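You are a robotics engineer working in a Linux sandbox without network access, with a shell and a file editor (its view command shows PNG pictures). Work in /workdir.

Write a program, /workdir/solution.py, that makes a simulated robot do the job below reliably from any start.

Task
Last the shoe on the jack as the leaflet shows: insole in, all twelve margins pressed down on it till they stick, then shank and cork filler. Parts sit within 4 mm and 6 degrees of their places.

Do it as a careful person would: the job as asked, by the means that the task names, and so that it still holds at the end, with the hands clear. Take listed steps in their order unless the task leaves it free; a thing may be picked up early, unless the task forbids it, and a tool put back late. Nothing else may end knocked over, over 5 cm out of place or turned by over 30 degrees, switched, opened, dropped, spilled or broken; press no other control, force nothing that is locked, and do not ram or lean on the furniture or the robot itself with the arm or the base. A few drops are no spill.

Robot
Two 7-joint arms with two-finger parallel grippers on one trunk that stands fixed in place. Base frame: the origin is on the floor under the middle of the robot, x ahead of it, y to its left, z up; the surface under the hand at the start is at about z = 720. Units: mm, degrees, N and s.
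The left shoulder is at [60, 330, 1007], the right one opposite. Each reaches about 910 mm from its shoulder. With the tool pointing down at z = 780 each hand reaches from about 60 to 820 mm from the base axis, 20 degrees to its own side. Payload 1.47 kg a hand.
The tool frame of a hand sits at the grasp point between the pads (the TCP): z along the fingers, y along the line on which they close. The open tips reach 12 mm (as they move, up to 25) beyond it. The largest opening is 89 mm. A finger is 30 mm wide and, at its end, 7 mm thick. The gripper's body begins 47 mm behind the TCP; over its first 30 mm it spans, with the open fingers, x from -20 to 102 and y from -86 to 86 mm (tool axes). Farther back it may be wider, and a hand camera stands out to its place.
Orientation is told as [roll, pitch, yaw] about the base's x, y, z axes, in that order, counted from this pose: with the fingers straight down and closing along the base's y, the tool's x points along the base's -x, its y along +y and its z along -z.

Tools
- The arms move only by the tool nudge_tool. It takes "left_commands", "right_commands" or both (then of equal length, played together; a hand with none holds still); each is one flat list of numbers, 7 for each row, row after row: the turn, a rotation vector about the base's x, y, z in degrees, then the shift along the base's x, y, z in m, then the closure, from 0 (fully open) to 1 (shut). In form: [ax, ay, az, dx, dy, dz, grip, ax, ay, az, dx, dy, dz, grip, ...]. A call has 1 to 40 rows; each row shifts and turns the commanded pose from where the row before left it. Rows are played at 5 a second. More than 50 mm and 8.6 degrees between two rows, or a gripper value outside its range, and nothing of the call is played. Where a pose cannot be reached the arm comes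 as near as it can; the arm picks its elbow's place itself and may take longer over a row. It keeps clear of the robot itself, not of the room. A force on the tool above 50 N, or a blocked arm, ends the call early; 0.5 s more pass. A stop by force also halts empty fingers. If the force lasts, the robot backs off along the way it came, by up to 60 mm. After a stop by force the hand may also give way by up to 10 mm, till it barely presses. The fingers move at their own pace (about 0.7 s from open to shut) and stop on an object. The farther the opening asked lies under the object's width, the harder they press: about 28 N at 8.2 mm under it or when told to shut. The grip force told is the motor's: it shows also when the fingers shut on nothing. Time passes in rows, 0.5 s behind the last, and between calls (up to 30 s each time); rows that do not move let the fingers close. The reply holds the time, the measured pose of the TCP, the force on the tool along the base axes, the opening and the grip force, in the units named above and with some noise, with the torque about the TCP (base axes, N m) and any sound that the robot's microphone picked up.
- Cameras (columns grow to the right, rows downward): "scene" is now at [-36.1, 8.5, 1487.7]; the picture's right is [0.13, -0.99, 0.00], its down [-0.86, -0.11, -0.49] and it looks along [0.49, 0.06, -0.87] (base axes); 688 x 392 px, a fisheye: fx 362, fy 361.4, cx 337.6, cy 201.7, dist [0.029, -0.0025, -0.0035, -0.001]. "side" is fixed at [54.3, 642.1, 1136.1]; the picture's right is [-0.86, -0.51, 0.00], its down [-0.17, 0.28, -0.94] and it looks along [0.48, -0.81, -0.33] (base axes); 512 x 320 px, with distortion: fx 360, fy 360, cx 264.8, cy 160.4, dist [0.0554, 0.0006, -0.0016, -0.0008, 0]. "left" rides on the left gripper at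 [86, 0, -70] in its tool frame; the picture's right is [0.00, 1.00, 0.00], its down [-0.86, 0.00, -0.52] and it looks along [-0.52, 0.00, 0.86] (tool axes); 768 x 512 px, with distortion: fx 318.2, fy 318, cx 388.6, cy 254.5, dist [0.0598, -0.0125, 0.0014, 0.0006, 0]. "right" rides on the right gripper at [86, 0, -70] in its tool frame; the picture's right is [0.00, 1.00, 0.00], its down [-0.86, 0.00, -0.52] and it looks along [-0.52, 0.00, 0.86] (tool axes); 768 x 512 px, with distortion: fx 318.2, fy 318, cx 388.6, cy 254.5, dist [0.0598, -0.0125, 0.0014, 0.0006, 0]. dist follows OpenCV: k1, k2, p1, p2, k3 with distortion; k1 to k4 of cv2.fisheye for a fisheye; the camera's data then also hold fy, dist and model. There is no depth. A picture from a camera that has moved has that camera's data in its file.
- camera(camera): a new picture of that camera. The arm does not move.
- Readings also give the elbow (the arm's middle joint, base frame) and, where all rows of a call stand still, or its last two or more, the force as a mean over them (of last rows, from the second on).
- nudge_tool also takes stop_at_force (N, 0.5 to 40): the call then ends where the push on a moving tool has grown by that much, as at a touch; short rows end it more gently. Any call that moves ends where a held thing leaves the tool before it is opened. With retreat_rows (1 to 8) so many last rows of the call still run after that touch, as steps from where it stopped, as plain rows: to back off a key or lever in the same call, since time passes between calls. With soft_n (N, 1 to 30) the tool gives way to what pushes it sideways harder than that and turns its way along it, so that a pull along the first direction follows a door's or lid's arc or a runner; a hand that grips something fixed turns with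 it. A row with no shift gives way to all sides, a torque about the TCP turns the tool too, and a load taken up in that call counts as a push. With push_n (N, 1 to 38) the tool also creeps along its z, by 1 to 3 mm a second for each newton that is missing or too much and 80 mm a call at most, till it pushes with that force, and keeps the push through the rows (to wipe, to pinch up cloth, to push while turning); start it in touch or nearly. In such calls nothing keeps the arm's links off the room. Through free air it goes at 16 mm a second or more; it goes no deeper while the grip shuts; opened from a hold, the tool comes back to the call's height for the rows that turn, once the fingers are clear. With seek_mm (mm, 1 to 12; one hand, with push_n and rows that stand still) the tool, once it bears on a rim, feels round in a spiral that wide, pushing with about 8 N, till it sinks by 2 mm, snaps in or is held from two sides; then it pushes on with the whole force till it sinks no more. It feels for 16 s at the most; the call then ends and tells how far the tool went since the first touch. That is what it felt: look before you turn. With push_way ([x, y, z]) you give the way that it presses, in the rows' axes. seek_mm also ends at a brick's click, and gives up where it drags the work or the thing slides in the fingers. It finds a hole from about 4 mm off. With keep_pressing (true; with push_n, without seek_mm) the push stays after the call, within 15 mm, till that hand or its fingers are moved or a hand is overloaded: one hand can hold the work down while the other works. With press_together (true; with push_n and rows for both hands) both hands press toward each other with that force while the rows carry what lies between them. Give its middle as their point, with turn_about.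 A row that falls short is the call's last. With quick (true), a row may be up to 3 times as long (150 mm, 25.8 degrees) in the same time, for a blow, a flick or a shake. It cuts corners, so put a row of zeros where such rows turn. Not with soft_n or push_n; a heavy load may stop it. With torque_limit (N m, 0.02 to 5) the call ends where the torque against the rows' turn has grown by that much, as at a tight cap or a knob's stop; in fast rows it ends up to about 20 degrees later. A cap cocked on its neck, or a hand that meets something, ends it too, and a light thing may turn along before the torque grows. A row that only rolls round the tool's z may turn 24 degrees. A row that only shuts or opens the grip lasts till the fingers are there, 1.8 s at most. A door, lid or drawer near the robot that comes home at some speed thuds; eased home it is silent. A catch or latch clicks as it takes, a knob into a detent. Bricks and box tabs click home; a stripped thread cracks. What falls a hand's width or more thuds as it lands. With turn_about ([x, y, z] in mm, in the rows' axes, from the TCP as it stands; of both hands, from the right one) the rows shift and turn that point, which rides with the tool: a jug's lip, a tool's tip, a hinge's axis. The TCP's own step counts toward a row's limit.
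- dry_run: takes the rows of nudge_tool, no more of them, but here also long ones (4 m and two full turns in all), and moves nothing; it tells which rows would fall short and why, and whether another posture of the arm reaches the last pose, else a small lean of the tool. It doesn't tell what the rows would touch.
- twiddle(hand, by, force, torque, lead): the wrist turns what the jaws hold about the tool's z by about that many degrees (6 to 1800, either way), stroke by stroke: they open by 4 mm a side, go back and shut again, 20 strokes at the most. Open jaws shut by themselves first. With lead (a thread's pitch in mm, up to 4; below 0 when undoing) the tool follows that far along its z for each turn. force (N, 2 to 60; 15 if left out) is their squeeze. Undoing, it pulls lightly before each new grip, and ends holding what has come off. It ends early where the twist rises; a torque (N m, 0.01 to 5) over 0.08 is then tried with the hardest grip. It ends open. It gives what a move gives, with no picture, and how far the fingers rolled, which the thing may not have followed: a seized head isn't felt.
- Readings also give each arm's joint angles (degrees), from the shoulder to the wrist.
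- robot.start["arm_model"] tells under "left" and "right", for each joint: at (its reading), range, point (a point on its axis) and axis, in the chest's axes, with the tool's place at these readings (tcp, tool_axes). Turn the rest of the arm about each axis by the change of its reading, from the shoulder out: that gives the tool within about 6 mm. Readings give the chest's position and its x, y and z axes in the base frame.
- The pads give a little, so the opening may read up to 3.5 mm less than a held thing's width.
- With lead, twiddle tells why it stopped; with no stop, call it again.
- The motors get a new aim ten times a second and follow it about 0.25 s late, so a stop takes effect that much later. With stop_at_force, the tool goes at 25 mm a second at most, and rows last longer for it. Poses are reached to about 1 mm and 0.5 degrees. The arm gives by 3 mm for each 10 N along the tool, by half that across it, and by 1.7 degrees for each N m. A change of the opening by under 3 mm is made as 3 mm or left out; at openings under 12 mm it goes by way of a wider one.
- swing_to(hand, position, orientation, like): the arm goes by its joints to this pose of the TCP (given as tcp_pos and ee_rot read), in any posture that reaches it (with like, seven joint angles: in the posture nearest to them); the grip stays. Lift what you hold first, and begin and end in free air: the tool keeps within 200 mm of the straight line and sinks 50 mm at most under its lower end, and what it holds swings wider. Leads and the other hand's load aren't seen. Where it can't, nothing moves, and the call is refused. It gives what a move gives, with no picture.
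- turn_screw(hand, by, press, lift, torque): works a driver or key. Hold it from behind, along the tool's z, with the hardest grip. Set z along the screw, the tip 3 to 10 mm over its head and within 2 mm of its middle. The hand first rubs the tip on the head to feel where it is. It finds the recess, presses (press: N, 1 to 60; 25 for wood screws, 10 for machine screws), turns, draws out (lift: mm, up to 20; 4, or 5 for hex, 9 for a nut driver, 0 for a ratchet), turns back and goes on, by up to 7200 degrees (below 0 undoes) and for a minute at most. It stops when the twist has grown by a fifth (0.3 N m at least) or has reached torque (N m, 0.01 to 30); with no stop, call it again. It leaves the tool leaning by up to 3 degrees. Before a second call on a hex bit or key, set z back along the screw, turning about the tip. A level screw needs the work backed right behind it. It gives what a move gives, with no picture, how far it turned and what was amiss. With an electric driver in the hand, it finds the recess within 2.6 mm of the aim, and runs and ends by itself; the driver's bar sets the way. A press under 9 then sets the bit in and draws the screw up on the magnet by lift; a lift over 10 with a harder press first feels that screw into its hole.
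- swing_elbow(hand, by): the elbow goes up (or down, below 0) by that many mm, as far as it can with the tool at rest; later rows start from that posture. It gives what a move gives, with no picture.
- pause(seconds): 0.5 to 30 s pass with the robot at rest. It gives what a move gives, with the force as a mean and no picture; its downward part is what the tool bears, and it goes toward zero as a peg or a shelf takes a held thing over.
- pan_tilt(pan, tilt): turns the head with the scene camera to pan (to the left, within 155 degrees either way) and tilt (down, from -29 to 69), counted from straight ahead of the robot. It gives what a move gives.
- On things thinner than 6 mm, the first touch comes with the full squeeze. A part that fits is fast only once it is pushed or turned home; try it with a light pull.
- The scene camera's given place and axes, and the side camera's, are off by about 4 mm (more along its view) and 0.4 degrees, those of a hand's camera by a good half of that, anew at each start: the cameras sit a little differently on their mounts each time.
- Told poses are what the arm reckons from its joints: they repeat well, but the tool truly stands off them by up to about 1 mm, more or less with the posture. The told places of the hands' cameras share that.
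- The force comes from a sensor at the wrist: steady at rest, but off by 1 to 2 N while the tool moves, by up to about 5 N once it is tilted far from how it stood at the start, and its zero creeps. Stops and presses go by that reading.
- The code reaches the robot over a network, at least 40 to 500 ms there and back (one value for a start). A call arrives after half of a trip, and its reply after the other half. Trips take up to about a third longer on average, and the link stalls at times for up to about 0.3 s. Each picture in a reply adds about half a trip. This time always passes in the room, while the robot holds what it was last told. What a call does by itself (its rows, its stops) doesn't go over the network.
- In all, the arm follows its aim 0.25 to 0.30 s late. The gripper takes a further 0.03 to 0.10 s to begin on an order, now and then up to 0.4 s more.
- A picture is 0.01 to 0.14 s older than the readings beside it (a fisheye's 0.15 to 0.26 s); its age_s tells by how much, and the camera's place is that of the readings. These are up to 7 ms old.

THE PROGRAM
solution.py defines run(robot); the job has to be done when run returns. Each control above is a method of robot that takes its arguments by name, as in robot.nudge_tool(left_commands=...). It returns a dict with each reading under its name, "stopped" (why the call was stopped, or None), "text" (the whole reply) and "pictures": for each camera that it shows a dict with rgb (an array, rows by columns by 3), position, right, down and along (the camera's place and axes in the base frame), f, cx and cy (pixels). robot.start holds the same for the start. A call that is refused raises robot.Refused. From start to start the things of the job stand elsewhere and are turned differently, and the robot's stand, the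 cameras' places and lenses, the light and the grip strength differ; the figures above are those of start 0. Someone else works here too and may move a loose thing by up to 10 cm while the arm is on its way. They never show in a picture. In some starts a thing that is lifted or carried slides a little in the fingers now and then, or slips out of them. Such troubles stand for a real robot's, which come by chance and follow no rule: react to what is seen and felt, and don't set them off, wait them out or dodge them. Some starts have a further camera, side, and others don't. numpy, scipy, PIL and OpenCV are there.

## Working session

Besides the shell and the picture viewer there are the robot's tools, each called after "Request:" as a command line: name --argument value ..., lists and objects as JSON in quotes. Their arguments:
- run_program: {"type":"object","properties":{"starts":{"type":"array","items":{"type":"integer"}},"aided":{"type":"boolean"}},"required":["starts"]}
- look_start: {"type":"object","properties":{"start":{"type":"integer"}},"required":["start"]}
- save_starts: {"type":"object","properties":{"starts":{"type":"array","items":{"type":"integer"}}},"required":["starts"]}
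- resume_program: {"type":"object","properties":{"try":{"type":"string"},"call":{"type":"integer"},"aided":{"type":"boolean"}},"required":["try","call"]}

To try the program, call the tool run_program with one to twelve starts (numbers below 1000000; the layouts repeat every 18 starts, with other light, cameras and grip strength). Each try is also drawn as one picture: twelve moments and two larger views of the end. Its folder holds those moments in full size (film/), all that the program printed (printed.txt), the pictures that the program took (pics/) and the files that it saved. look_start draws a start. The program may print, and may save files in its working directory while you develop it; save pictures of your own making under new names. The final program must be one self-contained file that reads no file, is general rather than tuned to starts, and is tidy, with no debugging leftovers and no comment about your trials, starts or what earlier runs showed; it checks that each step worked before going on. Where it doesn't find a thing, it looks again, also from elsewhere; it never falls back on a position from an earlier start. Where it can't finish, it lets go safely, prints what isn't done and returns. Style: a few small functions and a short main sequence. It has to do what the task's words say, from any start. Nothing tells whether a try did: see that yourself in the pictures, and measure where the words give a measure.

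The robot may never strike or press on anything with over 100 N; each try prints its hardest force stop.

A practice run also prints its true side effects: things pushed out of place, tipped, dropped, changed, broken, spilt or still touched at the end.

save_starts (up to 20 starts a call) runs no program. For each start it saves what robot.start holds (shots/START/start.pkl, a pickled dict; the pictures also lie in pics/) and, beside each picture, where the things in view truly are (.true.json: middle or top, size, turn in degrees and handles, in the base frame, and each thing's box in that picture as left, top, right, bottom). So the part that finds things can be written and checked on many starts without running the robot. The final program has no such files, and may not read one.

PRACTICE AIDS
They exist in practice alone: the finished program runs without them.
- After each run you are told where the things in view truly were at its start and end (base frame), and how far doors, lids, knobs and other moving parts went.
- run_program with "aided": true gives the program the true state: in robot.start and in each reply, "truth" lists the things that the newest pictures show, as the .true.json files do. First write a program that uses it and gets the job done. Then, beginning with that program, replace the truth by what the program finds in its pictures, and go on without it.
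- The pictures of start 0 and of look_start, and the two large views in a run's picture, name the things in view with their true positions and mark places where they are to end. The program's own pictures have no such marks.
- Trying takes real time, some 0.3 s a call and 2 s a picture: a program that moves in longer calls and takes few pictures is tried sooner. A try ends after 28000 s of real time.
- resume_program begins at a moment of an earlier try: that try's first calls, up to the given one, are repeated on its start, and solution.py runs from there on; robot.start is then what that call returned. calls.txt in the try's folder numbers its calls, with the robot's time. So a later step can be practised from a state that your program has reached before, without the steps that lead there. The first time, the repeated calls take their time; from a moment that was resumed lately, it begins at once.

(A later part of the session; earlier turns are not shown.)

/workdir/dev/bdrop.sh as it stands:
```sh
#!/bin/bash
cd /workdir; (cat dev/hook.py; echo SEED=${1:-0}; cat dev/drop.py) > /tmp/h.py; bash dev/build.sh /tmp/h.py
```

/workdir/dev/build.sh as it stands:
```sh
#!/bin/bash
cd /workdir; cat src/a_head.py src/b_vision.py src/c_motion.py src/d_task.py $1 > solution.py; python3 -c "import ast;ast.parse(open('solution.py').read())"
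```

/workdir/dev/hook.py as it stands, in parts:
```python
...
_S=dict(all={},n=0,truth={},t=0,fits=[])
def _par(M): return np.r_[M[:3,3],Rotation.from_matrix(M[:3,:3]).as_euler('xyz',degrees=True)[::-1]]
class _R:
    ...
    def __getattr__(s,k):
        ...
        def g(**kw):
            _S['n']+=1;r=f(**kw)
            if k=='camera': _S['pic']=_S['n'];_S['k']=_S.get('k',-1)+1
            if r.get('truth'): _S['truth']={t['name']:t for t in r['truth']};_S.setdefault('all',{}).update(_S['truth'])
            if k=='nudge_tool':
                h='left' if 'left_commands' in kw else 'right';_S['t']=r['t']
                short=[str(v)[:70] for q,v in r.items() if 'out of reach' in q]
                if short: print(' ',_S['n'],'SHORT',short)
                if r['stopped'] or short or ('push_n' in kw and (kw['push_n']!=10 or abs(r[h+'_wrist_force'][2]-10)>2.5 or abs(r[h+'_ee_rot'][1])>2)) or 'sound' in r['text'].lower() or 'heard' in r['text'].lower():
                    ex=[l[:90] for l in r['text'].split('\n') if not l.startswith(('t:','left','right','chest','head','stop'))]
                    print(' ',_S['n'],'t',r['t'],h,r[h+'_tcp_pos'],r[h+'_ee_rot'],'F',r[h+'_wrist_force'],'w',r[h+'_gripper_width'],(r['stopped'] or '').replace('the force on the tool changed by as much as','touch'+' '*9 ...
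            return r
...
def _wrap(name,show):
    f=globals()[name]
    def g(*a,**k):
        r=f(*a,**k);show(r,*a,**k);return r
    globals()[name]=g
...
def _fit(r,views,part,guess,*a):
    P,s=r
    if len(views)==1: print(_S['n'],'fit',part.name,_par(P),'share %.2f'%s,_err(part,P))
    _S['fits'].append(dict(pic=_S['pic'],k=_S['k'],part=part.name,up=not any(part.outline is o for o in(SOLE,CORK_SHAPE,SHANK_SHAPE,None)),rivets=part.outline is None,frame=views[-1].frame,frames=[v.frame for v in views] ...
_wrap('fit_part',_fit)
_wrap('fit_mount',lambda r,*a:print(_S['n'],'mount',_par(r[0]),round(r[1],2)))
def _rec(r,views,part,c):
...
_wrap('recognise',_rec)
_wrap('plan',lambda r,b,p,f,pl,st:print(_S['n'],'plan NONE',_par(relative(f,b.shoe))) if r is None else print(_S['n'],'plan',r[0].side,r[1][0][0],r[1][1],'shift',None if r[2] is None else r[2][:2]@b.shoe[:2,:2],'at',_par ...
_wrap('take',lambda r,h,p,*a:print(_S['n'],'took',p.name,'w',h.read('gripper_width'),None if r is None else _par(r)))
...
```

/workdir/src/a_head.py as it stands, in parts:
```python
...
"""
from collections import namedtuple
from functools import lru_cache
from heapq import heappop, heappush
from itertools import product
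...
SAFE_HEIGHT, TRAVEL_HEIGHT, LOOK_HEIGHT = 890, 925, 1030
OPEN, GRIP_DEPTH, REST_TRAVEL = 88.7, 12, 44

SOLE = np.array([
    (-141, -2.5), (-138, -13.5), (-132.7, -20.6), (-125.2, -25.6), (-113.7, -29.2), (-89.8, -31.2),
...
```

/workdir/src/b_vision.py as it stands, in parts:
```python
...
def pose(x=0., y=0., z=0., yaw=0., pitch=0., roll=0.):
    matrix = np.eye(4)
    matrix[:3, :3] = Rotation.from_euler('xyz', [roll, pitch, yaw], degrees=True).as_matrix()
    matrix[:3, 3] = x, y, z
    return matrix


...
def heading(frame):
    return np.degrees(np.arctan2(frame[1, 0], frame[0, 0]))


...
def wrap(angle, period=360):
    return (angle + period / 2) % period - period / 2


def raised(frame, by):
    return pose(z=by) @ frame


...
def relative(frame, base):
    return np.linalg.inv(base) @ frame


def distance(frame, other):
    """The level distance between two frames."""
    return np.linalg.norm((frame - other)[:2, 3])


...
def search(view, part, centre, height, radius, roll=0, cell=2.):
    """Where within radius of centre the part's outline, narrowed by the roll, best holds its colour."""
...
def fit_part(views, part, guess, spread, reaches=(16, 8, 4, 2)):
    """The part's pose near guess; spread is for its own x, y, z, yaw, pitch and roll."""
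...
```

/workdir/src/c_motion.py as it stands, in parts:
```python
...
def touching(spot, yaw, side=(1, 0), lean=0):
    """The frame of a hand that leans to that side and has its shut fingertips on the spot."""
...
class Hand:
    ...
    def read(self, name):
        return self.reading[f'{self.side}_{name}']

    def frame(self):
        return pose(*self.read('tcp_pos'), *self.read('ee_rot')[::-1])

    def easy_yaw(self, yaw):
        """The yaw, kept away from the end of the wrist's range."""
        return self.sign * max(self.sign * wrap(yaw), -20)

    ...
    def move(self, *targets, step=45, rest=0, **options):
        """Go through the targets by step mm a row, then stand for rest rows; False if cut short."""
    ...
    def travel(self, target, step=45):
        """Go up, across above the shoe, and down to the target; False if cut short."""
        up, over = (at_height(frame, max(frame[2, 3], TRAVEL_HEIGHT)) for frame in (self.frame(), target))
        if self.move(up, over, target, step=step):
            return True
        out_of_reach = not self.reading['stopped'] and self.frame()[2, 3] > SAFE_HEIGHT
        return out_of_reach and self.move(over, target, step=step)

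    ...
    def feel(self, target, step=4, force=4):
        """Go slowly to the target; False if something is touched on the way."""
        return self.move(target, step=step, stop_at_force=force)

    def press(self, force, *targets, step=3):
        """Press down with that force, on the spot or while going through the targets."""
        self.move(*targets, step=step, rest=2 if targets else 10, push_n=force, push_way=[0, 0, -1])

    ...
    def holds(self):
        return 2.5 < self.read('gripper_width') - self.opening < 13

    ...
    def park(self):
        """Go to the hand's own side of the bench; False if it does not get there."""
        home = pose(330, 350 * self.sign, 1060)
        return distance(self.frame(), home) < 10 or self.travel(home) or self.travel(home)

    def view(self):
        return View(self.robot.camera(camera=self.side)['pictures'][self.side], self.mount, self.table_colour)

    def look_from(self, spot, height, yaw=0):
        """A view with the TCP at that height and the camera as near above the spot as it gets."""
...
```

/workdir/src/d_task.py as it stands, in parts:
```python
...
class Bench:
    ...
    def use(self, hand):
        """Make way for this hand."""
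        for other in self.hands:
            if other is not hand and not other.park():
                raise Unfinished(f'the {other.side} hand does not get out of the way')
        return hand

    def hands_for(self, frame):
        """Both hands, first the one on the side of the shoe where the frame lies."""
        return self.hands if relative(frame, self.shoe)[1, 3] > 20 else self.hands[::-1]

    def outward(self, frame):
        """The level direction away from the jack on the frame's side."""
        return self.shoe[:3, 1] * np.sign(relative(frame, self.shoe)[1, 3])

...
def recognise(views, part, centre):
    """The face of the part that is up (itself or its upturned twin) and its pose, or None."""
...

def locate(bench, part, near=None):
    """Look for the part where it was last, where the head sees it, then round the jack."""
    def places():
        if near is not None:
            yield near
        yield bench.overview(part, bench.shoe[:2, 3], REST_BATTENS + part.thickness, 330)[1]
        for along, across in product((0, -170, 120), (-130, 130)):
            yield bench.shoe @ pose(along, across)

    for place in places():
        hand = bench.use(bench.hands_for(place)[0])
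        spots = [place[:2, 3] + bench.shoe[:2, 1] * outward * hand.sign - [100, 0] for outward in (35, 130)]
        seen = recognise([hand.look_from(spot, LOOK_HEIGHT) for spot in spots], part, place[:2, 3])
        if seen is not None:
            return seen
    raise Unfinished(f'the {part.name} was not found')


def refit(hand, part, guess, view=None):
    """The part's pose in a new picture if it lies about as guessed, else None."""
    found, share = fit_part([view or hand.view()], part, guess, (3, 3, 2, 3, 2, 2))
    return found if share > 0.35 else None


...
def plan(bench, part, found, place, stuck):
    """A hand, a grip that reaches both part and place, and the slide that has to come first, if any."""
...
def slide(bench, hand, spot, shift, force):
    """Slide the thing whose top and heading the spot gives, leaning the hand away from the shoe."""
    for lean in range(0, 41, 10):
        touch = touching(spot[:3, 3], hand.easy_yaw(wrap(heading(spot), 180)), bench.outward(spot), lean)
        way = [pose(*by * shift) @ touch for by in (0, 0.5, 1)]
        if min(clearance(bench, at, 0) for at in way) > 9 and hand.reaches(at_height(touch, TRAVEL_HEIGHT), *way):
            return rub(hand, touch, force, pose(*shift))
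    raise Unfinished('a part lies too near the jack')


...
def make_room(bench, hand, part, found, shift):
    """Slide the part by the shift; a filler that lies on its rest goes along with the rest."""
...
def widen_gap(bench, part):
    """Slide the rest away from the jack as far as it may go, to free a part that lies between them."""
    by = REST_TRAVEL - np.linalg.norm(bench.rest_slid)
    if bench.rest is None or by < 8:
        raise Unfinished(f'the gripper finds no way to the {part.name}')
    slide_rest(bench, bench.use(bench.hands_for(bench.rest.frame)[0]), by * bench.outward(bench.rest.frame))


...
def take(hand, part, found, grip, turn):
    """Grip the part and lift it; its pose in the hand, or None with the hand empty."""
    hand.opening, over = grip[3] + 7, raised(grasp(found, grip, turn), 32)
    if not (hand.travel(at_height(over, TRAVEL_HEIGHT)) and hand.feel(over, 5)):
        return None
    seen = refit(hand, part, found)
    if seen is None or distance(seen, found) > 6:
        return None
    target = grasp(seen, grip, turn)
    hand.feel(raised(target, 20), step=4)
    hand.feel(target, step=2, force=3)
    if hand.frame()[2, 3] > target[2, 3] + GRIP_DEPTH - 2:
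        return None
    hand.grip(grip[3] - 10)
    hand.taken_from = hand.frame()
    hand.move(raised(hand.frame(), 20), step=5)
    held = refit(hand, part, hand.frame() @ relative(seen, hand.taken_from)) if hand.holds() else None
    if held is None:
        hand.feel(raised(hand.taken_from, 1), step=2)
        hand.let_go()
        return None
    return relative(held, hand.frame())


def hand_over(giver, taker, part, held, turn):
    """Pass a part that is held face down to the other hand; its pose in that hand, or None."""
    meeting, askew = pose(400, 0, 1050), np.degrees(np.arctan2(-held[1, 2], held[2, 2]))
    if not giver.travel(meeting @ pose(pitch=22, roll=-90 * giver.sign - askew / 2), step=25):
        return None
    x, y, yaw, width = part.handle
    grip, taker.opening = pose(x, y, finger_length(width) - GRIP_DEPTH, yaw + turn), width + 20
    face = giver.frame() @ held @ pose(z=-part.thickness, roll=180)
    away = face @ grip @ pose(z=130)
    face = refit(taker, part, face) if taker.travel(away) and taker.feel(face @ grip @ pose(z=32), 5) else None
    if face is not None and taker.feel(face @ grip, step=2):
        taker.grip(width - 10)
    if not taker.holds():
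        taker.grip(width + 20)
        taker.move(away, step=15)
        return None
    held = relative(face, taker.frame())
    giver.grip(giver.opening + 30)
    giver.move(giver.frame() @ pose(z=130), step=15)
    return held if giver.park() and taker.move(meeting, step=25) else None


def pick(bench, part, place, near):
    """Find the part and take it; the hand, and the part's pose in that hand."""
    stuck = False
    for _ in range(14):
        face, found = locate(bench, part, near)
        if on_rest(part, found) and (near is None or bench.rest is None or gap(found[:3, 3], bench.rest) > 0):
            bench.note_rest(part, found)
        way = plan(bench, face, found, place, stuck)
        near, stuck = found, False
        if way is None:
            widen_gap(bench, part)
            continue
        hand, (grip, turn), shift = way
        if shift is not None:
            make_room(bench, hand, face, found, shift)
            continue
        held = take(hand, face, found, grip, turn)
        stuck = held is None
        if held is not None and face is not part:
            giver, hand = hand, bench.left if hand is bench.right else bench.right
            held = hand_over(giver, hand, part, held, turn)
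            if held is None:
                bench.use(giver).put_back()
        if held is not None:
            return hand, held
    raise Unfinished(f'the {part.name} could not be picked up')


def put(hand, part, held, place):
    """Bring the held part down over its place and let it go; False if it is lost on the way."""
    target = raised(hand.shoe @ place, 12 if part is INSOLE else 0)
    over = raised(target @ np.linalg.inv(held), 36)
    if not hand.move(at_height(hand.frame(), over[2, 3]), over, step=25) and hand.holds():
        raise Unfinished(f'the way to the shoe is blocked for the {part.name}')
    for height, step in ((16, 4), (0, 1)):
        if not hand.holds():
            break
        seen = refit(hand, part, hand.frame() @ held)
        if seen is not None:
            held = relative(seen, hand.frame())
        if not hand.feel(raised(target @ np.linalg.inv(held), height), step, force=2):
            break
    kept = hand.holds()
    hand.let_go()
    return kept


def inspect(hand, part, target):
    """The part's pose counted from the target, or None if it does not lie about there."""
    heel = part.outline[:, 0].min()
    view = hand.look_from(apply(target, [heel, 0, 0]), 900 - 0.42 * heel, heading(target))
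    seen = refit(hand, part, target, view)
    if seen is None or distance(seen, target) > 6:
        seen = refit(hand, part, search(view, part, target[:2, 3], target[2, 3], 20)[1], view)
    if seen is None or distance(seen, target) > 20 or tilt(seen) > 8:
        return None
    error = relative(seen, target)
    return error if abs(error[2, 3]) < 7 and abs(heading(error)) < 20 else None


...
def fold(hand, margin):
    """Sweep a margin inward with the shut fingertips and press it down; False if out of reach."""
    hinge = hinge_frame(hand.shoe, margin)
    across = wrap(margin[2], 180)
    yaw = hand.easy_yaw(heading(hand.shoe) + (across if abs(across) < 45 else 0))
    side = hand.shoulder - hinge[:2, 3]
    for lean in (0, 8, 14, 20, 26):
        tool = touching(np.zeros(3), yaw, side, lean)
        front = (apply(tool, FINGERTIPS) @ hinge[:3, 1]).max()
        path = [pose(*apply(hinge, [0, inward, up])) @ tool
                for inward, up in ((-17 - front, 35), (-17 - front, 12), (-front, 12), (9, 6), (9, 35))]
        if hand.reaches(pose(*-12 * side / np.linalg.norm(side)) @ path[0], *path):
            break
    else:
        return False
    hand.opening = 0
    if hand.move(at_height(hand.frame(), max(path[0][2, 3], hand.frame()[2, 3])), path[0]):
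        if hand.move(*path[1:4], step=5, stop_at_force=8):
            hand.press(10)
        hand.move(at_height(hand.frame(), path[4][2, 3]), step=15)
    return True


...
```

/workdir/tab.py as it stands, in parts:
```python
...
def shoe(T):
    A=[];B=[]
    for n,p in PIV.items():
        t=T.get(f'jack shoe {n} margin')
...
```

```bash
cd /workdir && rm -rf src_v3 && cp -r src src_v3 && python3 - <<'E'
import re
def sub(f,a,b):
    s=open(f).read();assert s.count(a)==1,(f,a,s.count(a));open(f,'w').write(s.replace(a,b))
A,B,C,D=('src/'+n for n in('a_head.py','b_vision.py','c_motion.py','d_task.py'))
sub(A,"from collections import namedtuple\n","from collections import namedtuple\nfrom contextlib import suppress\n")
sub(A,"OPEN, GRIP_DEPTH, REST_TRAVEL = 88.7, 12, 44\n","OPEN, GRIP_DEPTH, REST_TRAVEL = 88.7, 12, 44\nPARKED_JOINTS = [44, -51, -30, 135, -23, 91, -157]\n")
sub(C,'''        """Go to the hand's own side of the bench; False if it does not get there."""
        home = pose(330, 350 * self.sign, 1060)
        return distance(self.frame(), home) < 10 or self.travel(home) or self.travel(home)
''','''        """Go to the hand's own side of the bench, the elbow outward; False if it does not get there."""
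        home = [330, 350 * self.sign, 1060]
        if np.allclose(self.read('joint angles'), PARKED_JOINTS, atol=5):
            return True
        if not (self.travel(pose(*home)) or self.travel(pose(*home))):
            return False
        with suppress(self.robot.Refused):
            self.reading = self.robot.swing_to(hand=self.side, position=home, orientation=[0, 0, 0],
                                               like=PARKED_JOINTS)
        return True
''')
sub(D,'''    for place in places():
        hand = bench.use(bench.hands_for(place)[0])
        spots = [place[:2, 3] + bench.shoe[:2, 1] * outward * hand.sign - [100, 0] for outward in (35, 130)]
        seen = recognise([hand.look_from(spot, LOOK_HEIGHT) for spot in spots], part, place[:2, 3])
        if seen is not None:
''','''    for place in places():
        seen = look_for(bench, part, place)
        if seen is not None and distance(seen[1], place) > 80:
            seen = look_for(bench, part, seen[1])
        if seen is not None:
''')
sub(D,'''def locate(bench, part, near=None):
''','''def look_for(bench, part, place):
    """Recognise the part in two pictures of that place."""
    hand = bench.use(bench.hands_for(place)[0])
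    spots = [place[:2, 3] + bench.shoe[:2, 1] * outward * hand.sign - [100, 0] for outward in (35, 130)]
    return recognise([hand.look_from(spot, LOOK_HEIGHT) for spot in spots], part, place[:2, 3])


def locate(bench, part, near):
''')
sub(D,'''def refit(hand, part, guess, view=None):
    """The part's pose in a new picture if it lies about as guessed, else None."""
    found, share = fit_part([view or hand.view()], part, guess, (3, 3, 2, 3, 2, 2))
    return found if share > 0.35 else None
''','''def refit(view, part, guess):
    """The part's pose if it lies about as guessed or has slid a little from there, else None."""
    best, best_share = fit_part([view], part, guess, (3, 3, 2, 3, 2, 2))
    for slip in pose(-10), pose(10), pose(z=-7), pose(pitch=-10), pose(pitch=10), pose(-20), pose(20):
        if best_share < 0.85:
            found, share = fit_part([view], part, guess @ slip, (5, 3, 4, 3, 5, 2), (24, 12, 6, 3, 2))
            if share > best_share + 0.05:
                best, best_share = found, share
    return best if best_share > 0.35 else None
''')
sub(D,"seen = refit(hand, part, found)","seen = refit(hand.view(), part, found)")
sub(D,"held = refit(hand, part, hand.frame() @ relative(seen, hand.taken_from)) if hand.holds() else None","lifted = hand.frame() @ relative(seen, hand.taken_from)\n    held = refit(hand.view(), part, lifted) if hand.holds() else None")
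sub(D,"    face = refit(taker, part, face) if taker.travel(away) and taker.feel(face @ grip @ pose(z=32), 5) else None\n","    arrived = taker.travel(away) and taker.feel(face @ grip @ pose(z=32), 5)\n    face = refit(taker.view(), part, face) if arrived else None\n")
sub(D,"seen = refit(hand, part, hand.frame() @ held)","seen = refit(hand.view(), part, hand.frame() @ held)")
sub(D,"seen = refit(hand, part, target, view)","seen = refit(view, part, target)")
sub(D,"seen = refit(hand, part, search(view, part, target[:2, 3], target[2, 3], 20)[1], view)","seen = refit(view, part, search(view, part, target[:2, 3], target[2, 3], 20)[1])")
sub(D,'''    stuck = False
    for _ in range(14):''','''    misses = 0
    for _ in range(20):''')
sub(D,'''        way = plan(bench, face, found, place, stuck)
        near, stuck = found, False
''','''        way, near = plan(bench, face, found, place, stuck=misses > 1), found
''')
sub(D,'''        if way is None:
            widen_gap(bench, part)
            continue
        hand, (grip, turn), shift = way
        if shift is not None:
            make_room(bench, hand, face, found, shift)
            continue
        held = take(hand, face, found, grip, turn)
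        stuck = held is None
''','''        if way is None:
            widen_gap(bench, part)
            continue
        hand, (grip, turn), shift = way
        if shift is not None:
            make_room(bench, hand, face, found, shift)
            misses = 0
            continue
        held = take(hand, face, found, grip, turn)
        misses += held is None
''')
sub(D,'''    for lean in range(0, 41, 10):
        touch = touching(spot[:3, 3], hand.easy_yaw(wrap(heading(spot), 180)), bench.outward(spot), lean)
''','''    for lean, yaw in product(range(0, 51, 10), (wrap(heading(spot), 180), heading(bench.shoe))):
        touch = touching(spot[:3, 3], hand.easy_yaw(yaw), bench.outward(spot), lean)
''')
sub(D,'''        if hand.move(*path[1:4], step=5, stop_at_force=8):
            hand.press(10)
''','''        if hand.move(*path[1:4], step=5, stop_at_force=8):
            hand.feel(raised(path[3], -8), step=1.5, force=2)
            hand.press(10)
''')
H='dev/hook.py'
sub(H,"lambda r,b,p,f,pl,st:","lambda r,b,p,f,pl,stuck:")
sub(H,"'stuck' if st else","'stuck' if stuck else")
sub(H,"    if len(views)==1: print(_S['n'],'fit'","    if len(views)==1 and len(a)!=2 or part.outline is None: print(_S['n'],'fit'")
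sub(H,"_wrap('fit_mount'","_wrap('refit',lambda r,v,p,g:print(_S['n'],'refit',p.name,None if r is None else _par(relative(r,g))))\n_wrap('fit_mount'")
sub(H,"if r['stopped'] or short or","if (r['stopped'] and not(kw.get('stop_at_force')==2 and 'changed by' in r['stopped'] and r[h+'_gripper_width']<2)) or short or")
E
bash dev/build.sh dev/hook.py; python3 -c "
for n in range(18): print(n,[s for s in range(10000,10200) if s%18==n][:6])"
```

```text
0 [10008, 10026, 10044, 10062, 10080, 10098]
1 [10009, 10027, 10045, 10063, 10081, 10099]
2 [10010, 10028, 10046, 10064, 10082, 10100]
3 [10011, 10029, 10047, 10065, 10083, 10101]
4 [10012, 10030, 10048, 10066, 10084, 10102]
5 [10013, 10031, 10049, 10067, 10085, 10103]
6 [10014, 10032, 10050, 10068, 10086, 10104]
7 [10015, 10033, 10051, 10069, 10087, 10105]
8 [10016, 10034, 10052, 10070, 10088, 10106]
9 [10017, 10035, 10053, 10071, 10089, 10107]
10 [10000, 10018, 10036, 10054, 10072, 10090]
11 [10001, 10019, 10037, 10055, 10073, 10091]
12 [10002, 10020, 10038, 10056, 10074, 10092]
13 [10003, 10021, 10039, 10057, 10075, 10093]
14 [10004, 10022, 10040, 10058, 10076, 10094]
15 [10005, 10023, 10041, 10059, 10077, 10095]
16 [10006, 10024, 10042, 10060, 10078, 10096]
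17 [10007, 10025, 10043, 10061, 10079, 10097]
```

Request:
run_program --starts '[10012,10013,10015,10017,10019,10020]'

```text
start 10012: the program ran to its end; ended at 353 s after 228 calls; force stops 0; side effects: none; picture: runs/033_start10012/film.png
truly, at the start (base frame, mm): riveted insole board middle [496.0, 140.0, 754.0], turned 27.0 degrees; wooden shank middle [529.0, -75.0, 752.0], turned -21.0 degrees; cork filler middle [666.0, -129.0, 752.0], turned -21.0 degrees; jack shoe inner heel corner margin middle [434.0, 56.0, 847.0], turned to 102.0 degrees (shut 0.0, open 102.0); jack shoe heel back margin middle [416.0, 25.0, 847.0], turned to 102.0 degrees (shut 0.0, open 102.0); jack shoe outer heel corner margin middle [434.0, -5.0, 847.0], turned to 102.0 degrees (shut 0.0, open 102.0); jack shoe outer quarter margin middle [478.0, -11.0, 846.0], turned to 102.0 degrees (shut 0.0, open 102.0); jack shoe inner quarter margin middle [479.0, 60.0, 847.0], turned to 102.0 degrees (shut 0.0, open 102.0); jack shoe outer waist margin middle [543.0, -15.0, 847.0], turned to 102.0 degrees (shut 0.0, open 102.0); jack shoe inner waist margin middle [543.0, 58.0, 848.0], turned to 102.0 degrees (shut 0.0, open 102.0); jack shoe outer ball margin middle [614.0, -24.0, 848.0], turned to 102.0 degrees (shut 0.0, open 102.0); jack shoe inner ball margin middle [612.0, 72.0, 849.0], turned to 102.0 degrees (shut 0.0, open 102.0); jack shoe outer toe margin middle [675.0, -8.0, 847.0], turned to 102.0 degrees (shut 0.0, open 102.0); insole rest middle [496.0, 141.0, 735.0], turned 27.0 degrees; filler rest middle [603.0, -104.0, 735.0], turned -21.0 degrees; jack shoe inner toe margin middle [675.0, 64.0, 847.0], turned to 102.0 degrees (shut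 0.0, open 102.0)
truly, at the end (base frame, mm): riveted insole board middle [563.0, 26.0, 838.0], turned 0.0 degrees; wooden shank middle [526.0, 23.0, 839.0], turned 0.0 degrees; cork filler middle [635.0, 24.0, 839.0], turned 0.0 degrees; jack shoe inner heel corner margin middle [441.0, 43.0, 839.0], turned to 0.5 degrees (shut 0.0, open 102.0); jack shoe inner quarter margin middle [478.0, 46.0, 839.0], turned to 0.5 degrees (shut 0.0, open 102.0); jack shoe heel back margin middle [430.0, 25.0, 839.0], turned to 0.6 degrees (shut 0.0, open 102.0); jack shoe outer heel corner margin middle [441.0, 7.0, 839.0], turned to 0.5 degrees (shut 0.0, open 102.0); insole rest middle [496.0, 141.0, 735.0], turned 27.0 degrees; jack shoe inner waist margin middle [544.0, 43.0, 839.0], turned to 0.5 degrees (shut 0.0, open 102.0); jack shoe outer quarter margin middle [479.0, 2.0, 839.0], turned to 0.5 degrees (shut 0.0, open 102.0)
truly, parts that move: jack shoe inner heel corner margin turns from 0 (shut) to 102 (open) degrees: 102 at the start, -0 to 102 on the way, 0.5 at the end; jack shoe heel back margin turns from 0 (shut) to 102 (open) degrees: 102 at the start, -0 to 102 on the way, 0.6 at the end; jack shoe outer heel corner margin turns from 0 (shut) to 102 (open) degrees: 102 at the start, -0 to 102 on the way, 0.5 at the end; jack shoe outer quarter margin turns from 0 (shut) to 102 (open) degrees: 102 at the start, -0 to 102 on the way, 0.5 at the end; jack shoe inner quarter margin turns from 0 (shut) to 102 (open) degrees: 102 at the start, -0 to 102 on the way, 0.5 at the end; jack shoe outer waist margin turns from 0 (shut) to 102 (open) degrees: 102 at the start, -0 to 104.1 on the way, 0.5 at the end; jack shoe inner waist margin turns from 0 (shut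) to 102 (open) degrees: 102 at the start, -0 to 111.3 on the way, 0.5 at the end; jack shoe outer ball margin turns from 0 (shut) to 102 (open) degrees: 102 at the start, -0 to 102 on the way, 0.5 at the end
[]

start 10013: the program ran to its end; ended at 352 s after 223 calls; force stops 0; side effects: none; picture: runs/033_start10013/film.png
truly, at the start (base frame, mm): riveted insole board middle [466.0, 224.0, 754.0], turned -22.0 degrees; wooden shank middle [323.0, 6.0, 752.0], turned -28.0 degrees; cork filler middle [452.0, -63.0, 752.0], turned -28.0 degrees; jack shoe outer ball margin middle [514.0, 26.0, 848.0], turned to 102.0 degrees (shut 0.0, open 102.0); jack shoe outer waist margin middle [443.0, 35.0, 847.0], turned to 102.0 degrees (shut 0.0, open 102.0); jack shoe outer toe margin middle [575.0, 42.0, 847.0], turned to 102.0 degrees (shut 0.0, open 102.0); jack shoe outer quarter margin middle [378.0, 39.0, 846.0], turned to 102.0 degrees (shut 0.0, open 102.0); jack shoe outer heel corner margin middle [334.0, 45.0, 847.0], turned to 102.0 degrees (shut 0.0, open 102.0); jack shoe inner waist margin middle [443.0, 108.0, 848.0], turned to 102.0 degrees (shut 0.0, open 102.0); jack shoe toe tip margin middle [608.0, 78.0, 846.0], turned to 102.0 degrees (shut 0.0, open 102.0); jack shoe inner quarter margin middle [379.0, 109.0, 847.0], turned to 102.0 degrees (shut 0.0, open 102.0); jack shoe inner ball margin middle [512.0, 122.0, 849.0], turned to 102.0 degrees (shut 0.0, open 102.0); jack shoe inner heel corner margin middle [334.0, 106.0, 847.0], turned to 102.0 degrees (shut 0.0, open 102.0); jack shoe inner toe margin middle [575.0, 114.0, 847.0], turned to 102.0 degrees (shut 0.0, open 102.0); jack shoe heel back margin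 middle [316.0, 75.0, 847.0], turned to 102.0 degrees (shut 0.0, open 102.0); filler rest middle [393.0, -31.0, 735.0], turned -28.0 degrees
truly, at the end (base frame, mm): riveted insole board middle [461.0, 74.0, 838.0], turned -1.0 degrees; wooden shank middle [423.0, 73.0, 839.0], turned -1.0 degrees; cork filler middle [535.0, 73.0, 839.0], turned 1.0 degrees; jack shoe inner heel corner margin middle [341.0, 93.0, 839.0], turned to 0.5 degrees (shut 0.0, open 102.0); jack shoe inner quarter margin middle [378.0, 96.0, 839.0], turned to 0.5 degrees (shut 0.0, open 102.0); jack shoe heel back margin middle [330.0, 75.0, 839.0], turned to 0.5 degrees (shut 0.0, open 102.0); jack shoe inner waist margin middle [444.0, 93.0, 839.0], turned to 0.5 degrees (shut 0.0, open 102.0); jack shoe outer heel corner margin middle [341.0, 57.0, 839.0], turned to 0.5 degrees (shut 0.0, open 102.0); jack shoe outer quarter margin middle [379.0, 52.0, 839.0], turned to 0.5 degrees (shut 0.0, open 102.0); insole rest middle [466.0, 225.0, 735.0], turned -22.0 degrees; jack shoe inner ball margin middle [515.0, 107.0, 839.0], turned to 0.5 degrees (shut 0.0, open 102.0); jack shoe outer waist margin middle [444.0, 48.0, 839.0], turned to 0.5 degrees (shut 0.0, open 102.0); jack shoe inner toe margin middle [570.0, 102.0, 839.0], turned to 0.5 degrees (shut 0.0, open 102.0); jack shoe outer ball margin middle [514.0, 41.0, 839.0], turned to 0.5 degrees (shut 0.0, open 102.0); jack shoe toe tip margin middle [596.0, 78.0, 839.0], turned to 0.5 degrees (shut 0.0, open 102.0); jack shoe outer toe margin middle [570.0, 53.0, 839.0], turned to 0.5 degrees (shut 0.0, open 102.0)
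truly, parts that move: jack shoe outer ball margin turns from 0 (shut) to 102 (open) degrees: 102 at the start, -0 to 102 on the way, 0.5 at the end; jack shoe outer waist margin turns from 0 (shut) to 102 (open) degrees: 102 at the start, -0 to 117.5 on the way, 0.5 at the end; jack shoe outer toe margin turns from 0 (shut) to 102 (open) degrees: 102 at the start, -0 to 102 on the way, 0.5 at the end; jack shoe outer quarter margin turns from 0 (shut) to 102 (open) degrees: 102 at the start, -0 to 102 on the way, 0.5 at the end; jack shoe outer heel corner margin turns from 0 (shut) to 102 (open) degrees: 102 at the start, -0 to 102 on the way, 0.5 at the end; jack shoe inner waist margin turns from 0 (shut) to 102 (open) degrees: 102 at the start, -0 to 114.7 on the way, 0.5 at the end; jack shoe toe tip margin turns from 0 (shut) to 102 (open) degrees: 102 at the start, -0 to 102 on the way, 0.5 at the end; jack shoe inner quarter margin turns from 0 (shut) to 102 (open) degrees: 102 at the start, -0 to 102 on the way, 0.5 at the end
[]

start 10015: the program ran to its end; ended at 407 s after 246 calls; force stops 0; side effects: none; picture: runs/033_start10015/film.png
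truly, at the start (base frame, mm): riveted insole board middle [731.0, 107.0, 754.0], turned -30.0 degrees; wooden shank middle [475.0, -101.0, 752.0], turned -16.0 degrees; cork filler middle [616.0, -143.0, 752.0], turned -16.0 degrees; jack shoe outer quarter margin middle [543.0, 7.0, 846.0], turned to 102.0 degrees (shut 0.0, open 102.0); jack shoe outer waist margin middle [585.0, -41.0, 847.0], turned to 102.0 degrees (shut 0.0, open 102.0); jack shoe outer heel corner margin middle [515.0, 43.0, 847.0], turned to 102.0 degrees (shut 0.0, open 102.0); jack shoe outer ball margin middle [629.0, -98.0, 848.0], turned to 102.0 degrees (shut 0.0, open 102.0); jack shoe heel back margin middle [524.0, 77.0, 847.0], turned to 102.0 degrees (shut 0.0, open 102.0); jack shoe inner heel corner margin middle [558.0, 86.0, 847.0], turned to 102.0 degrees (shut 0.0, open 102.0); jack shoe inner quarter margin middle [593.0, 57.0, 847.0], turned to 102.0 degrees (shut 0.0, open 102.0); jack shoe outer toe margin middle [684.0, -130.0, 847.0], turned to 102.0 degrees (shut 0.0, open 102.0); jack shoe inner waist margin middle [637.0, 10.0, 848.0], turned to 102.0 degrees (shut 0.0, open 102.0); filler rest middle [552.0, -124.0, 735.0], turned -16.0 degrees
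truly, at the end (base frame, mm): riveted insole board middle [626.0, -25.0, 838.0], turned -45.0 degrees; wooden shank middle [598.0, 0.0, 839.0], turned -45.0 degrees; cork filler middle [676.0, -79.0, 839.0], turned -45.0 degrees; jack shoe heel back margin middle [534.0, 67.0, 839.0], turned to 0.5 degrees (shut 0.0, open 102.0); jack shoe inner heel corner margin middle [554.0, 72.0, 839.0], turned to 0.5 degrees (shut 0.0, open 102.0); jack shoe outer heel corner margin middle [528.0, 46.0, 839.0], turned to 0.5 degrees (shut 0.0, open 102.0); filler rest middle [537.0, -140.0, 735.0], turned -14.0 degrees
truly, parts that move: jack shoe outer quarter margin turns from 0 (shut) to 102 (open) degrees: 102 at the start, -0 to 102 on the way, 0.5 at the end; jack shoe outer waist margin turns from 0 (shut) to 102 (open) degrees: 102 at the start, -0 to 102 on the way, 0.5 at the end; jack shoe outer heel corner margin turns from 0 (shut) to 102 (open) degrees: 102 at the start, -0 to 102.1 on the way, 0.5 at the end; jack shoe outer ball margin turns from 0 (shut) to 102 (open) degrees: 102 at the start, -0 to 102 on the way, 0.5 at the end; jack shoe heel back margin turns from 0 (shut) to 102 (open) degrees: 102 at the start, -0 to 102 on the way, 0.5 at the end; jack shoe inner heel corner margin turns from 0 (shut) to 102 (open) degrees: 102 at the start, -0 to 104.1 on the way, 0.5 at the end; jack shoe inner quarter margin turns from 0 (shut) to 102 (open) degrees: 102 at the start, -0 to 102 on the way, 0.5 at the end; jack shoe outer toe margin turns from 0 (shut) to 102 (open) degrees: 102 at the start, -0 to 102 on the way, 0.5 at the end
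[]

start 10017: the program ran to its end; ended at 357 s after 215 calls; force stops 0; side effects: none; picture: runs/033_start10017/film.png
truly, at the start (base frame, mm): riveted insole board middle [591.0, 155.0, 754.0], turned -25.0 degrees; wooden shank middle [511.0, -79.0, 752.0], turned -33.0 degrees; cork filler middle [635.0, -160.0, 752.0], turned -33.0 degrees; jack shoe outer heel corner margin middle [434.0, -5.0, 847.0], turned to 102.0 degrees (shut 0.0, open 102.0); jack shoe outer quarter margin middle [478.0, -11.0, 846.0], turned to 102.0 degrees (shut 0.0, open 102.0); jack shoe inner heel corner margin middle [434.0, 56.0, 847.0], turned to 102.0 degrees (shut 0.0, open 102.0); jack shoe outer waist margin middle [543.0, -15.0, 847.0], turned to 102.0 degrees (shut 0.0, open 102.0); jack shoe heel back margin middle [416.0, 25.0, 847.0], turned to 102.0 degrees (shut 0.0, open 102.0); jack shoe inner quarter margin middle [479.0, 60.0, 847.0], turned to 102.0 degrees (shut 0.0, open 102.0); jack shoe outer ball margin middle [614.0, -24.0, 848.0], turned to 102.0 degrees (shut 0.0, open 102.0); jack shoe inner waist margin middle [543.0, 58.0, 848.0], turned to 102.0 degrees (shut 0.0, open 102.0); filler rest middle [579.0, -123.0, 735.0], turned -33.0 degrees; jack shoe outer toe margin middle [675.0, -8.0, 847.0], turned to 102.0 degrees (shut 0.0, open 102.0); jack shoe inner ball margin middle [612.0, 72.0, 849.0], turned to 102.0 degrees (shut 0.0, open 102.0); jack shoe inner toe margin middle [675.0, 64.0, 847.0], turned to 102.0 degrees (shut 0.0, open 102.0); jack shoe toe tip margin middle [708.0, 28.0, 846.0], turned to 102.0 degrees (shut 0.0, open 102.0)
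truly, at the end (base frame, mm): riveted insole board middle [564.0, 25.0, 838.0], turned -1.0 degrees; wooden shank middle [527.0, 23.0, 839.0], turned -1.0 degrees; cork filler middle [636.0, 24.0, 839.0], turned 1.0 degrees; jack shoe inner heel corner margin middle [441.0, 43.0, 839.0], turned to 0.5 degrees (shut 0.0, open 102.0); jack shoe inner quarter margin middle [478.0, 46.0, 839.0], turned to 0.5 degrees (shut 0.0, open 102.0); jack shoe heel back margin middle [430.0, 25.0, 839.0], turned to 0.5 degrees (shut 0.0, open 102.0); jack shoe outer heel corner margin middle [441.0, 7.0, 839.0], turned to 0.5 degrees (shut 0.0, open 102.0); jack shoe inner waist margin middle [544.0, 43.0, 839.0], turned to 0.5 degrees (shut 0.0, open 102.0); jack shoe outer quarter margin middle [479.0, 2.0, 839.0], turned to 0.5 degrees (shut 0.0, open 102.0)
truly, parts that move: jack shoe outer heel corner margin turns from 0 (shut) to 102 (open) degrees: 102 at the start, -0 to 102 on the way, 0.5 at the end; jack shoe outer quarter margin turns from 0 (shut) to 102 (open) degrees: 102 at the start, -0 to 102 on the way, 0.5 at the end; jack shoe inner heel corner margin turns from 0 (shut) to 102 (open) degrees: 102 at the start, -0 to 102 on the way, 0.5 at the end; jack shoe outer waist margin turns from 0 (shut) to 102 (open) degrees: 102 at the start, -0 to 117 on the way, 0.5 at the end; jack shoe heel back margin turns from 0 (shut) to 102 (open) degrees: 102 at the start, -0 to 102 on the way, 0.5 at the end; jack shoe inner quarter margin turns from 0 (shut) to 102 (open) degrees: 102 at the start, -0 to 102 on the way, 0.5 at the end; jack shoe outer ball margin turns from 0 (shut) to 102 (open) degrees: 102 at the start, -0 to 102 on the way, 0.5 at the end; jack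 shoe inner waist margin turns from 0 (shut) to 102 (open) degrees: 102 at the start, -0 to 113.1 on the way, 0.5 at the end
[]

start 10019: the program ran to its end; ended at 351 s after 222 calls; force stops 0; side effects: none; picture: runs/033_start10019/film.png
truly, at the start (base frame, mm): riveted insole board middle [348.0, 202.0, 754.0], turned -26.0 degrees; wooden shank middle [333.0, -71.0, 752.0], turned -31.0 degrees; cork filler middle [459.0, -147.0, 752.0], turned -31.0 degrees; jack shoe inner waist margin middle [393.0, 57.0, 848.0], turned to 102.0 degrees (shut 0.0, open 102.0); jack shoe inner quarter margin middle [329.0, 59.0, 847.0], turned to 102.0 degrees (shut 0.0, open 102.0); jack shoe inner ball margin middle [462.0, 72.0, 849.0], turned to 102.0 degrees (shut 0.0, open 102.0); jack shoe inner heel corner margin middle [284.0, 56.0, 847.0], turned to 102.0 degrees (shut 0.0, open 102.0); jack shoe outer waist margin middle [393.0, -15.0, 847.0], turned to 102.0 degrees (shut 0.0, open 102.0); jack shoe outer quarter margin middle [328.0, -11.0, 846.0], turned to 102.0 degrees (shut 0.0, open 102.0); jack shoe heel back margin middle [266.0, 25.0, 847.0], turned to 102.0 degrees (shut 0.0, open 102.0); jack shoe outer heel corner margin middle [284.0, -5.0, 847.0], turned to 102.0 degrees (shut 0.0, open 102.0); jack shoe inner toe margin middle [525.0, 64.0, 847.0], turned to 102.0 degrees (shut 0.0, open 102.0); jack shoe outer ball margin middle [464.0, -24.0, 848.0], turned to 102.0 degrees (shut 0.0, open 102.0); jack shoe outer toe margin middle [525.0, -9.0, 847.0], turned to 102.0 degrees (shut 0.0, open 102.0); jack shoe toe tip margin middle [558.0, 28.0, 846.0], turned to 102.0 degrees (shut 0.0, open 102.0); insole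 rest middle [349.0, 203.0, 735.0], turned -26.0 degrees
truly, at the end (base frame, mm): riveted insole board middle [412.0, 25.0, 838.0], turned 0.0 degrees; wooden shank middle [375.0, 23.0, 839.0], turned 0.0 degrees; cork filler middle [485.0, 24.0, 839.0], turned 0.0 degrees; insole rest middle [349.0, 203.0, 735.0], turned -26.0 degrees; jack shoe inner quarter margin middle [328.0, 46.0, 839.0], turned to 0.5 degrees (shut 0.0, open 102.0); jack shoe inner heel corner margin middle [291.0, 43.0, 839.0], turned to 0.5 degrees (shut 0.0, open 102.0); jack shoe inner waist margin middle [394.0, 43.0, 839.0], turned to 0.5 degrees (shut 0.0, open 102.0); jack shoe inner ball margin middle [465.0, 57.0, 839.0], turned to 0.5 degrees (shut 0.0, open 102.0); jack shoe heel back margin middle [280.0, 25.0, 839.0], turned to 0.5 degrees (shut 0.0, open 102.0); filler rest middle [404.0, -119.0, 735.0], turned -31.0 degrees; jack shoe outer heel corner margin middle [291.0, 7.0, 839.0], turned to 0.5 degrees (shut 0.0, open 102.0); jack shoe outer quarter margin middle [329.0, 1.0, 839.0], turned to 0.5 degrees (shut 0.0, open 102.0); jack shoe inner toe margin middle [520.0, 52.0, 839.0], turned to 0.5 degrees (shut 0.0, open 102.0); jack shoe outer waist margin middle [394.0, -2.0, 839.0], turned to 0.5 degrees (shut 0.0, open 102.0); jack shoe outer ball margin middle [464.0, -10.0, 839.0], turned to 0.5 degrees (shut 0.0, open 102.0); lasted black shoe middle [515.0, 640.0, 786.0], turned -90.0 degrees
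truly, parts that move: jack shoe inner waist margin turns from 0 (shut) to 102 (open) degrees: 102 at the start, -0 to 106.6 on the way, 0.5 at the end; jack shoe inner quarter margin turns from 0 (shut) to 102 (open) degrees: 102 at the start, -0 to 102 on the way, 0.5 at the end; jack shoe inner ball margin turns from 0 (shut) to 102 (open) degrees: 102 at the start, -0 to 102 on the way, 0.5 at the end; jack shoe inner heel corner margin turns from 0 (shut) to 102 (open) degrees: 102 at the start, -0 to 102 on the way, 0.5 at the end; jack shoe outer waist margin turns from 0 (shut) to 102 (open) degrees: 102 at the start, -0 to 105.9 on the way, 0.5 at the end; jack shoe outer quarter margin turns from 0 (shut) to 102 (open) degrees: 102 at the start, -0 to 102 on the way, 0.5 at the end; jack shoe heel back margin turns from 0 (shut) to 102 (open) degrees: 102 at the start, -0 to 102 on the way, 0.5 at the end; jack shoe outer heel corner margin turns from 0 (shut) to 102 (open) degrees: 102 at the start, -0 to 102 on the way, 0.5 at the end
[]

start 10020: the program ran to its end; ended at 360 s after 223 calls; force stops 0; side effects: none; picture: runs/033_start10020/film.png
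truly, at the start (base frame, mm): riveted insole board middle [586.0, 17.0, 754.0], turned -38.0 degrees; wooden shank middle [361.0, -118.0, 752.0], turned -22.0 degrees; cork filler middle [497.0, -174.0, 752.0], turned -22.0 degrees; jack shoe heel back margin middle [453.0, 6.0, 847.0], turned to 102.0 degrees (shut 0.0, open 102.0); jack shoe inner heel corner margin middle [488.0, 15.0, 847.0], turned to 102.0 degrees (shut 0.0, open 102.0); jack shoe outer heel corner margin middle [445.0, -28.0, 847.0], turned to 102.0 degrees (shut 0.0, open 102.0); jack shoe inner quarter margin middle [522.0, -14.0, 847.0], turned to 102.0 degrees (shut 0.0, open 102.0); jack shoe outer quarter margin middle [472.0, -63.0, 846.0], turned to 102.0 degrees (shut 0.0, open 102.0); jack shoe outer waist margin middle [515.0, -111.0, 847.0], turned to 102.0 degrees (shut 0.0, open 102.0); jack shoe outer ball margin middle [559.0, -168.0, 848.0], turned to 102.0 degrees (shut 0.0, open 102.0); jack shoe inner waist margin middle [566.0, -61.0, 848.0], turned to 102.0 degrees (shut 0.0, open 102.0); jack shoe outer toe margin middle [613.0, -201.0, 847.0], turned to 102.0 degrees (shut 0.0, open 102.0); jack shoe inner ball margin middle [625.0, -99.0, 849.0], turned to 102.0 degrees (shut 0.0, open 102.0); jack shoe toe tip margin middle [662.0, -198.0, 846.0], turned to 102.0 degrees (shut 0.0, open 102.0); jack shoe inner toe margin middle [664.0, -149.0, 847.0], turned to 102.0 degrees (shut 0.0, open 102.0); filler rest middle [435.0, -149.0, 735.0], turned -22.0 degrees
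truly, at the end (base frame, mm): riveted insole board middle [556.0, -97.0, 838.0], turned -45.0 degrees; wooden shank middle [529.0, -72.0, 839.0], turned -45.0 degrees; cork filler middle [607.0, -149.0, 839.0], turned -45.0 degrees; jack shoe outer ball margin middle [569.0, -158.0, 839.0], turned to 0.5 degrees (shut 0.0, open 102.0); jack shoe outer waist margin middle [525.0, -103.0, 839.0], turned to 0.5 degrees (shut 0.0, open 102.0); filler rest middle [427.0, -158.0, 735.0], turned -22.0 degrees; jack shoe outer toe margin middle [617.0, -189.0, 839.0], turned to 0.5 degrees (shut 0.0, open 102.0); jack shoe outer quarter margin middle [481.0, -55.0, 839.0], turned to 0.5 degrees (shut 0.0, open 102.0); jack shoe outer heel corner margin middle [458.0, -24.0, 839.0], turned to 0.5 degrees (shut 0.0, open 102.0); jack shoe inner waist margin middle [557.0, -72.0, 839.0], turned to 0.5 degrees (shut 0.0, open 102.0); jack shoe toe tip margin middle [653.0, -189.0, 839.0], turned to 0.5 degrees (shut 0.0, open 102.0); jack shoe heel back margin middle [463.0, -4.0, 839.0], turned to 0.5 degrees (shut 0.0, open 102.0); jack shoe inner ball margin middle [617.0, -112.0, 839.0], turned to 0.5 degrees (shut 0.0, open 102.0); jack shoe inner quarter margin middle [512.0, -22.0, 839.0], turned to 0.5 degrees (shut 0.0, open 102.0); jack shoe inner toe margin middle [652.0, -155.0, 839.0], turned to 0.5 degrees (shut 0.0, open 102.0); jack shoe inner heel corner margin middle [483.0, 2.0, 839.0], turned to 0.5 degrees (shut 0.0, open 102.0)
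truly, parts that move: jack shoe heel back margin turns from 0 (shut) to 102 (open) degrees: 102 at the start, -0 to 102 on the way, 0.5 at the end; jack shoe inner heel corner margin turns from 0 (shut) to 102 (open) degrees: 102 at the start, -0 to 102.3 on the way, 0.5 at the end; jack shoe outer heel corner margin turns from 0 (shut) to 102 (open) degrees: 102 at the start, -0 to 102.8 on the way, 0.5 at the end; jack shoe inner quarter margin turns from 0 (shut) to 102 (open) degrees: 102 at the start, -0 to 102 on the way, 0.5 at the end; jack shoe outer quarter margin turns from 0 (shut) to 102 (open) degrees: 102 at the start, -0 to 102 on the way, 0.5 at the end; jack shoe outer waist margin turns from 0 (shut) to 102 (open) degrees: 102 at the start, -0 to 102 on the way, 0.5 at the end; jack shoe outer ball margin turns from 0 (shut) to 102 (open) degrees: 102 at the start, -0 to 102 on the way, 0.5 at the end; jack shoe inner waist margin turns from 0 (shut) to 102 (open) degrees: 102 at the start, -0 to 102 on the way, 0.5 at the end
[]
```

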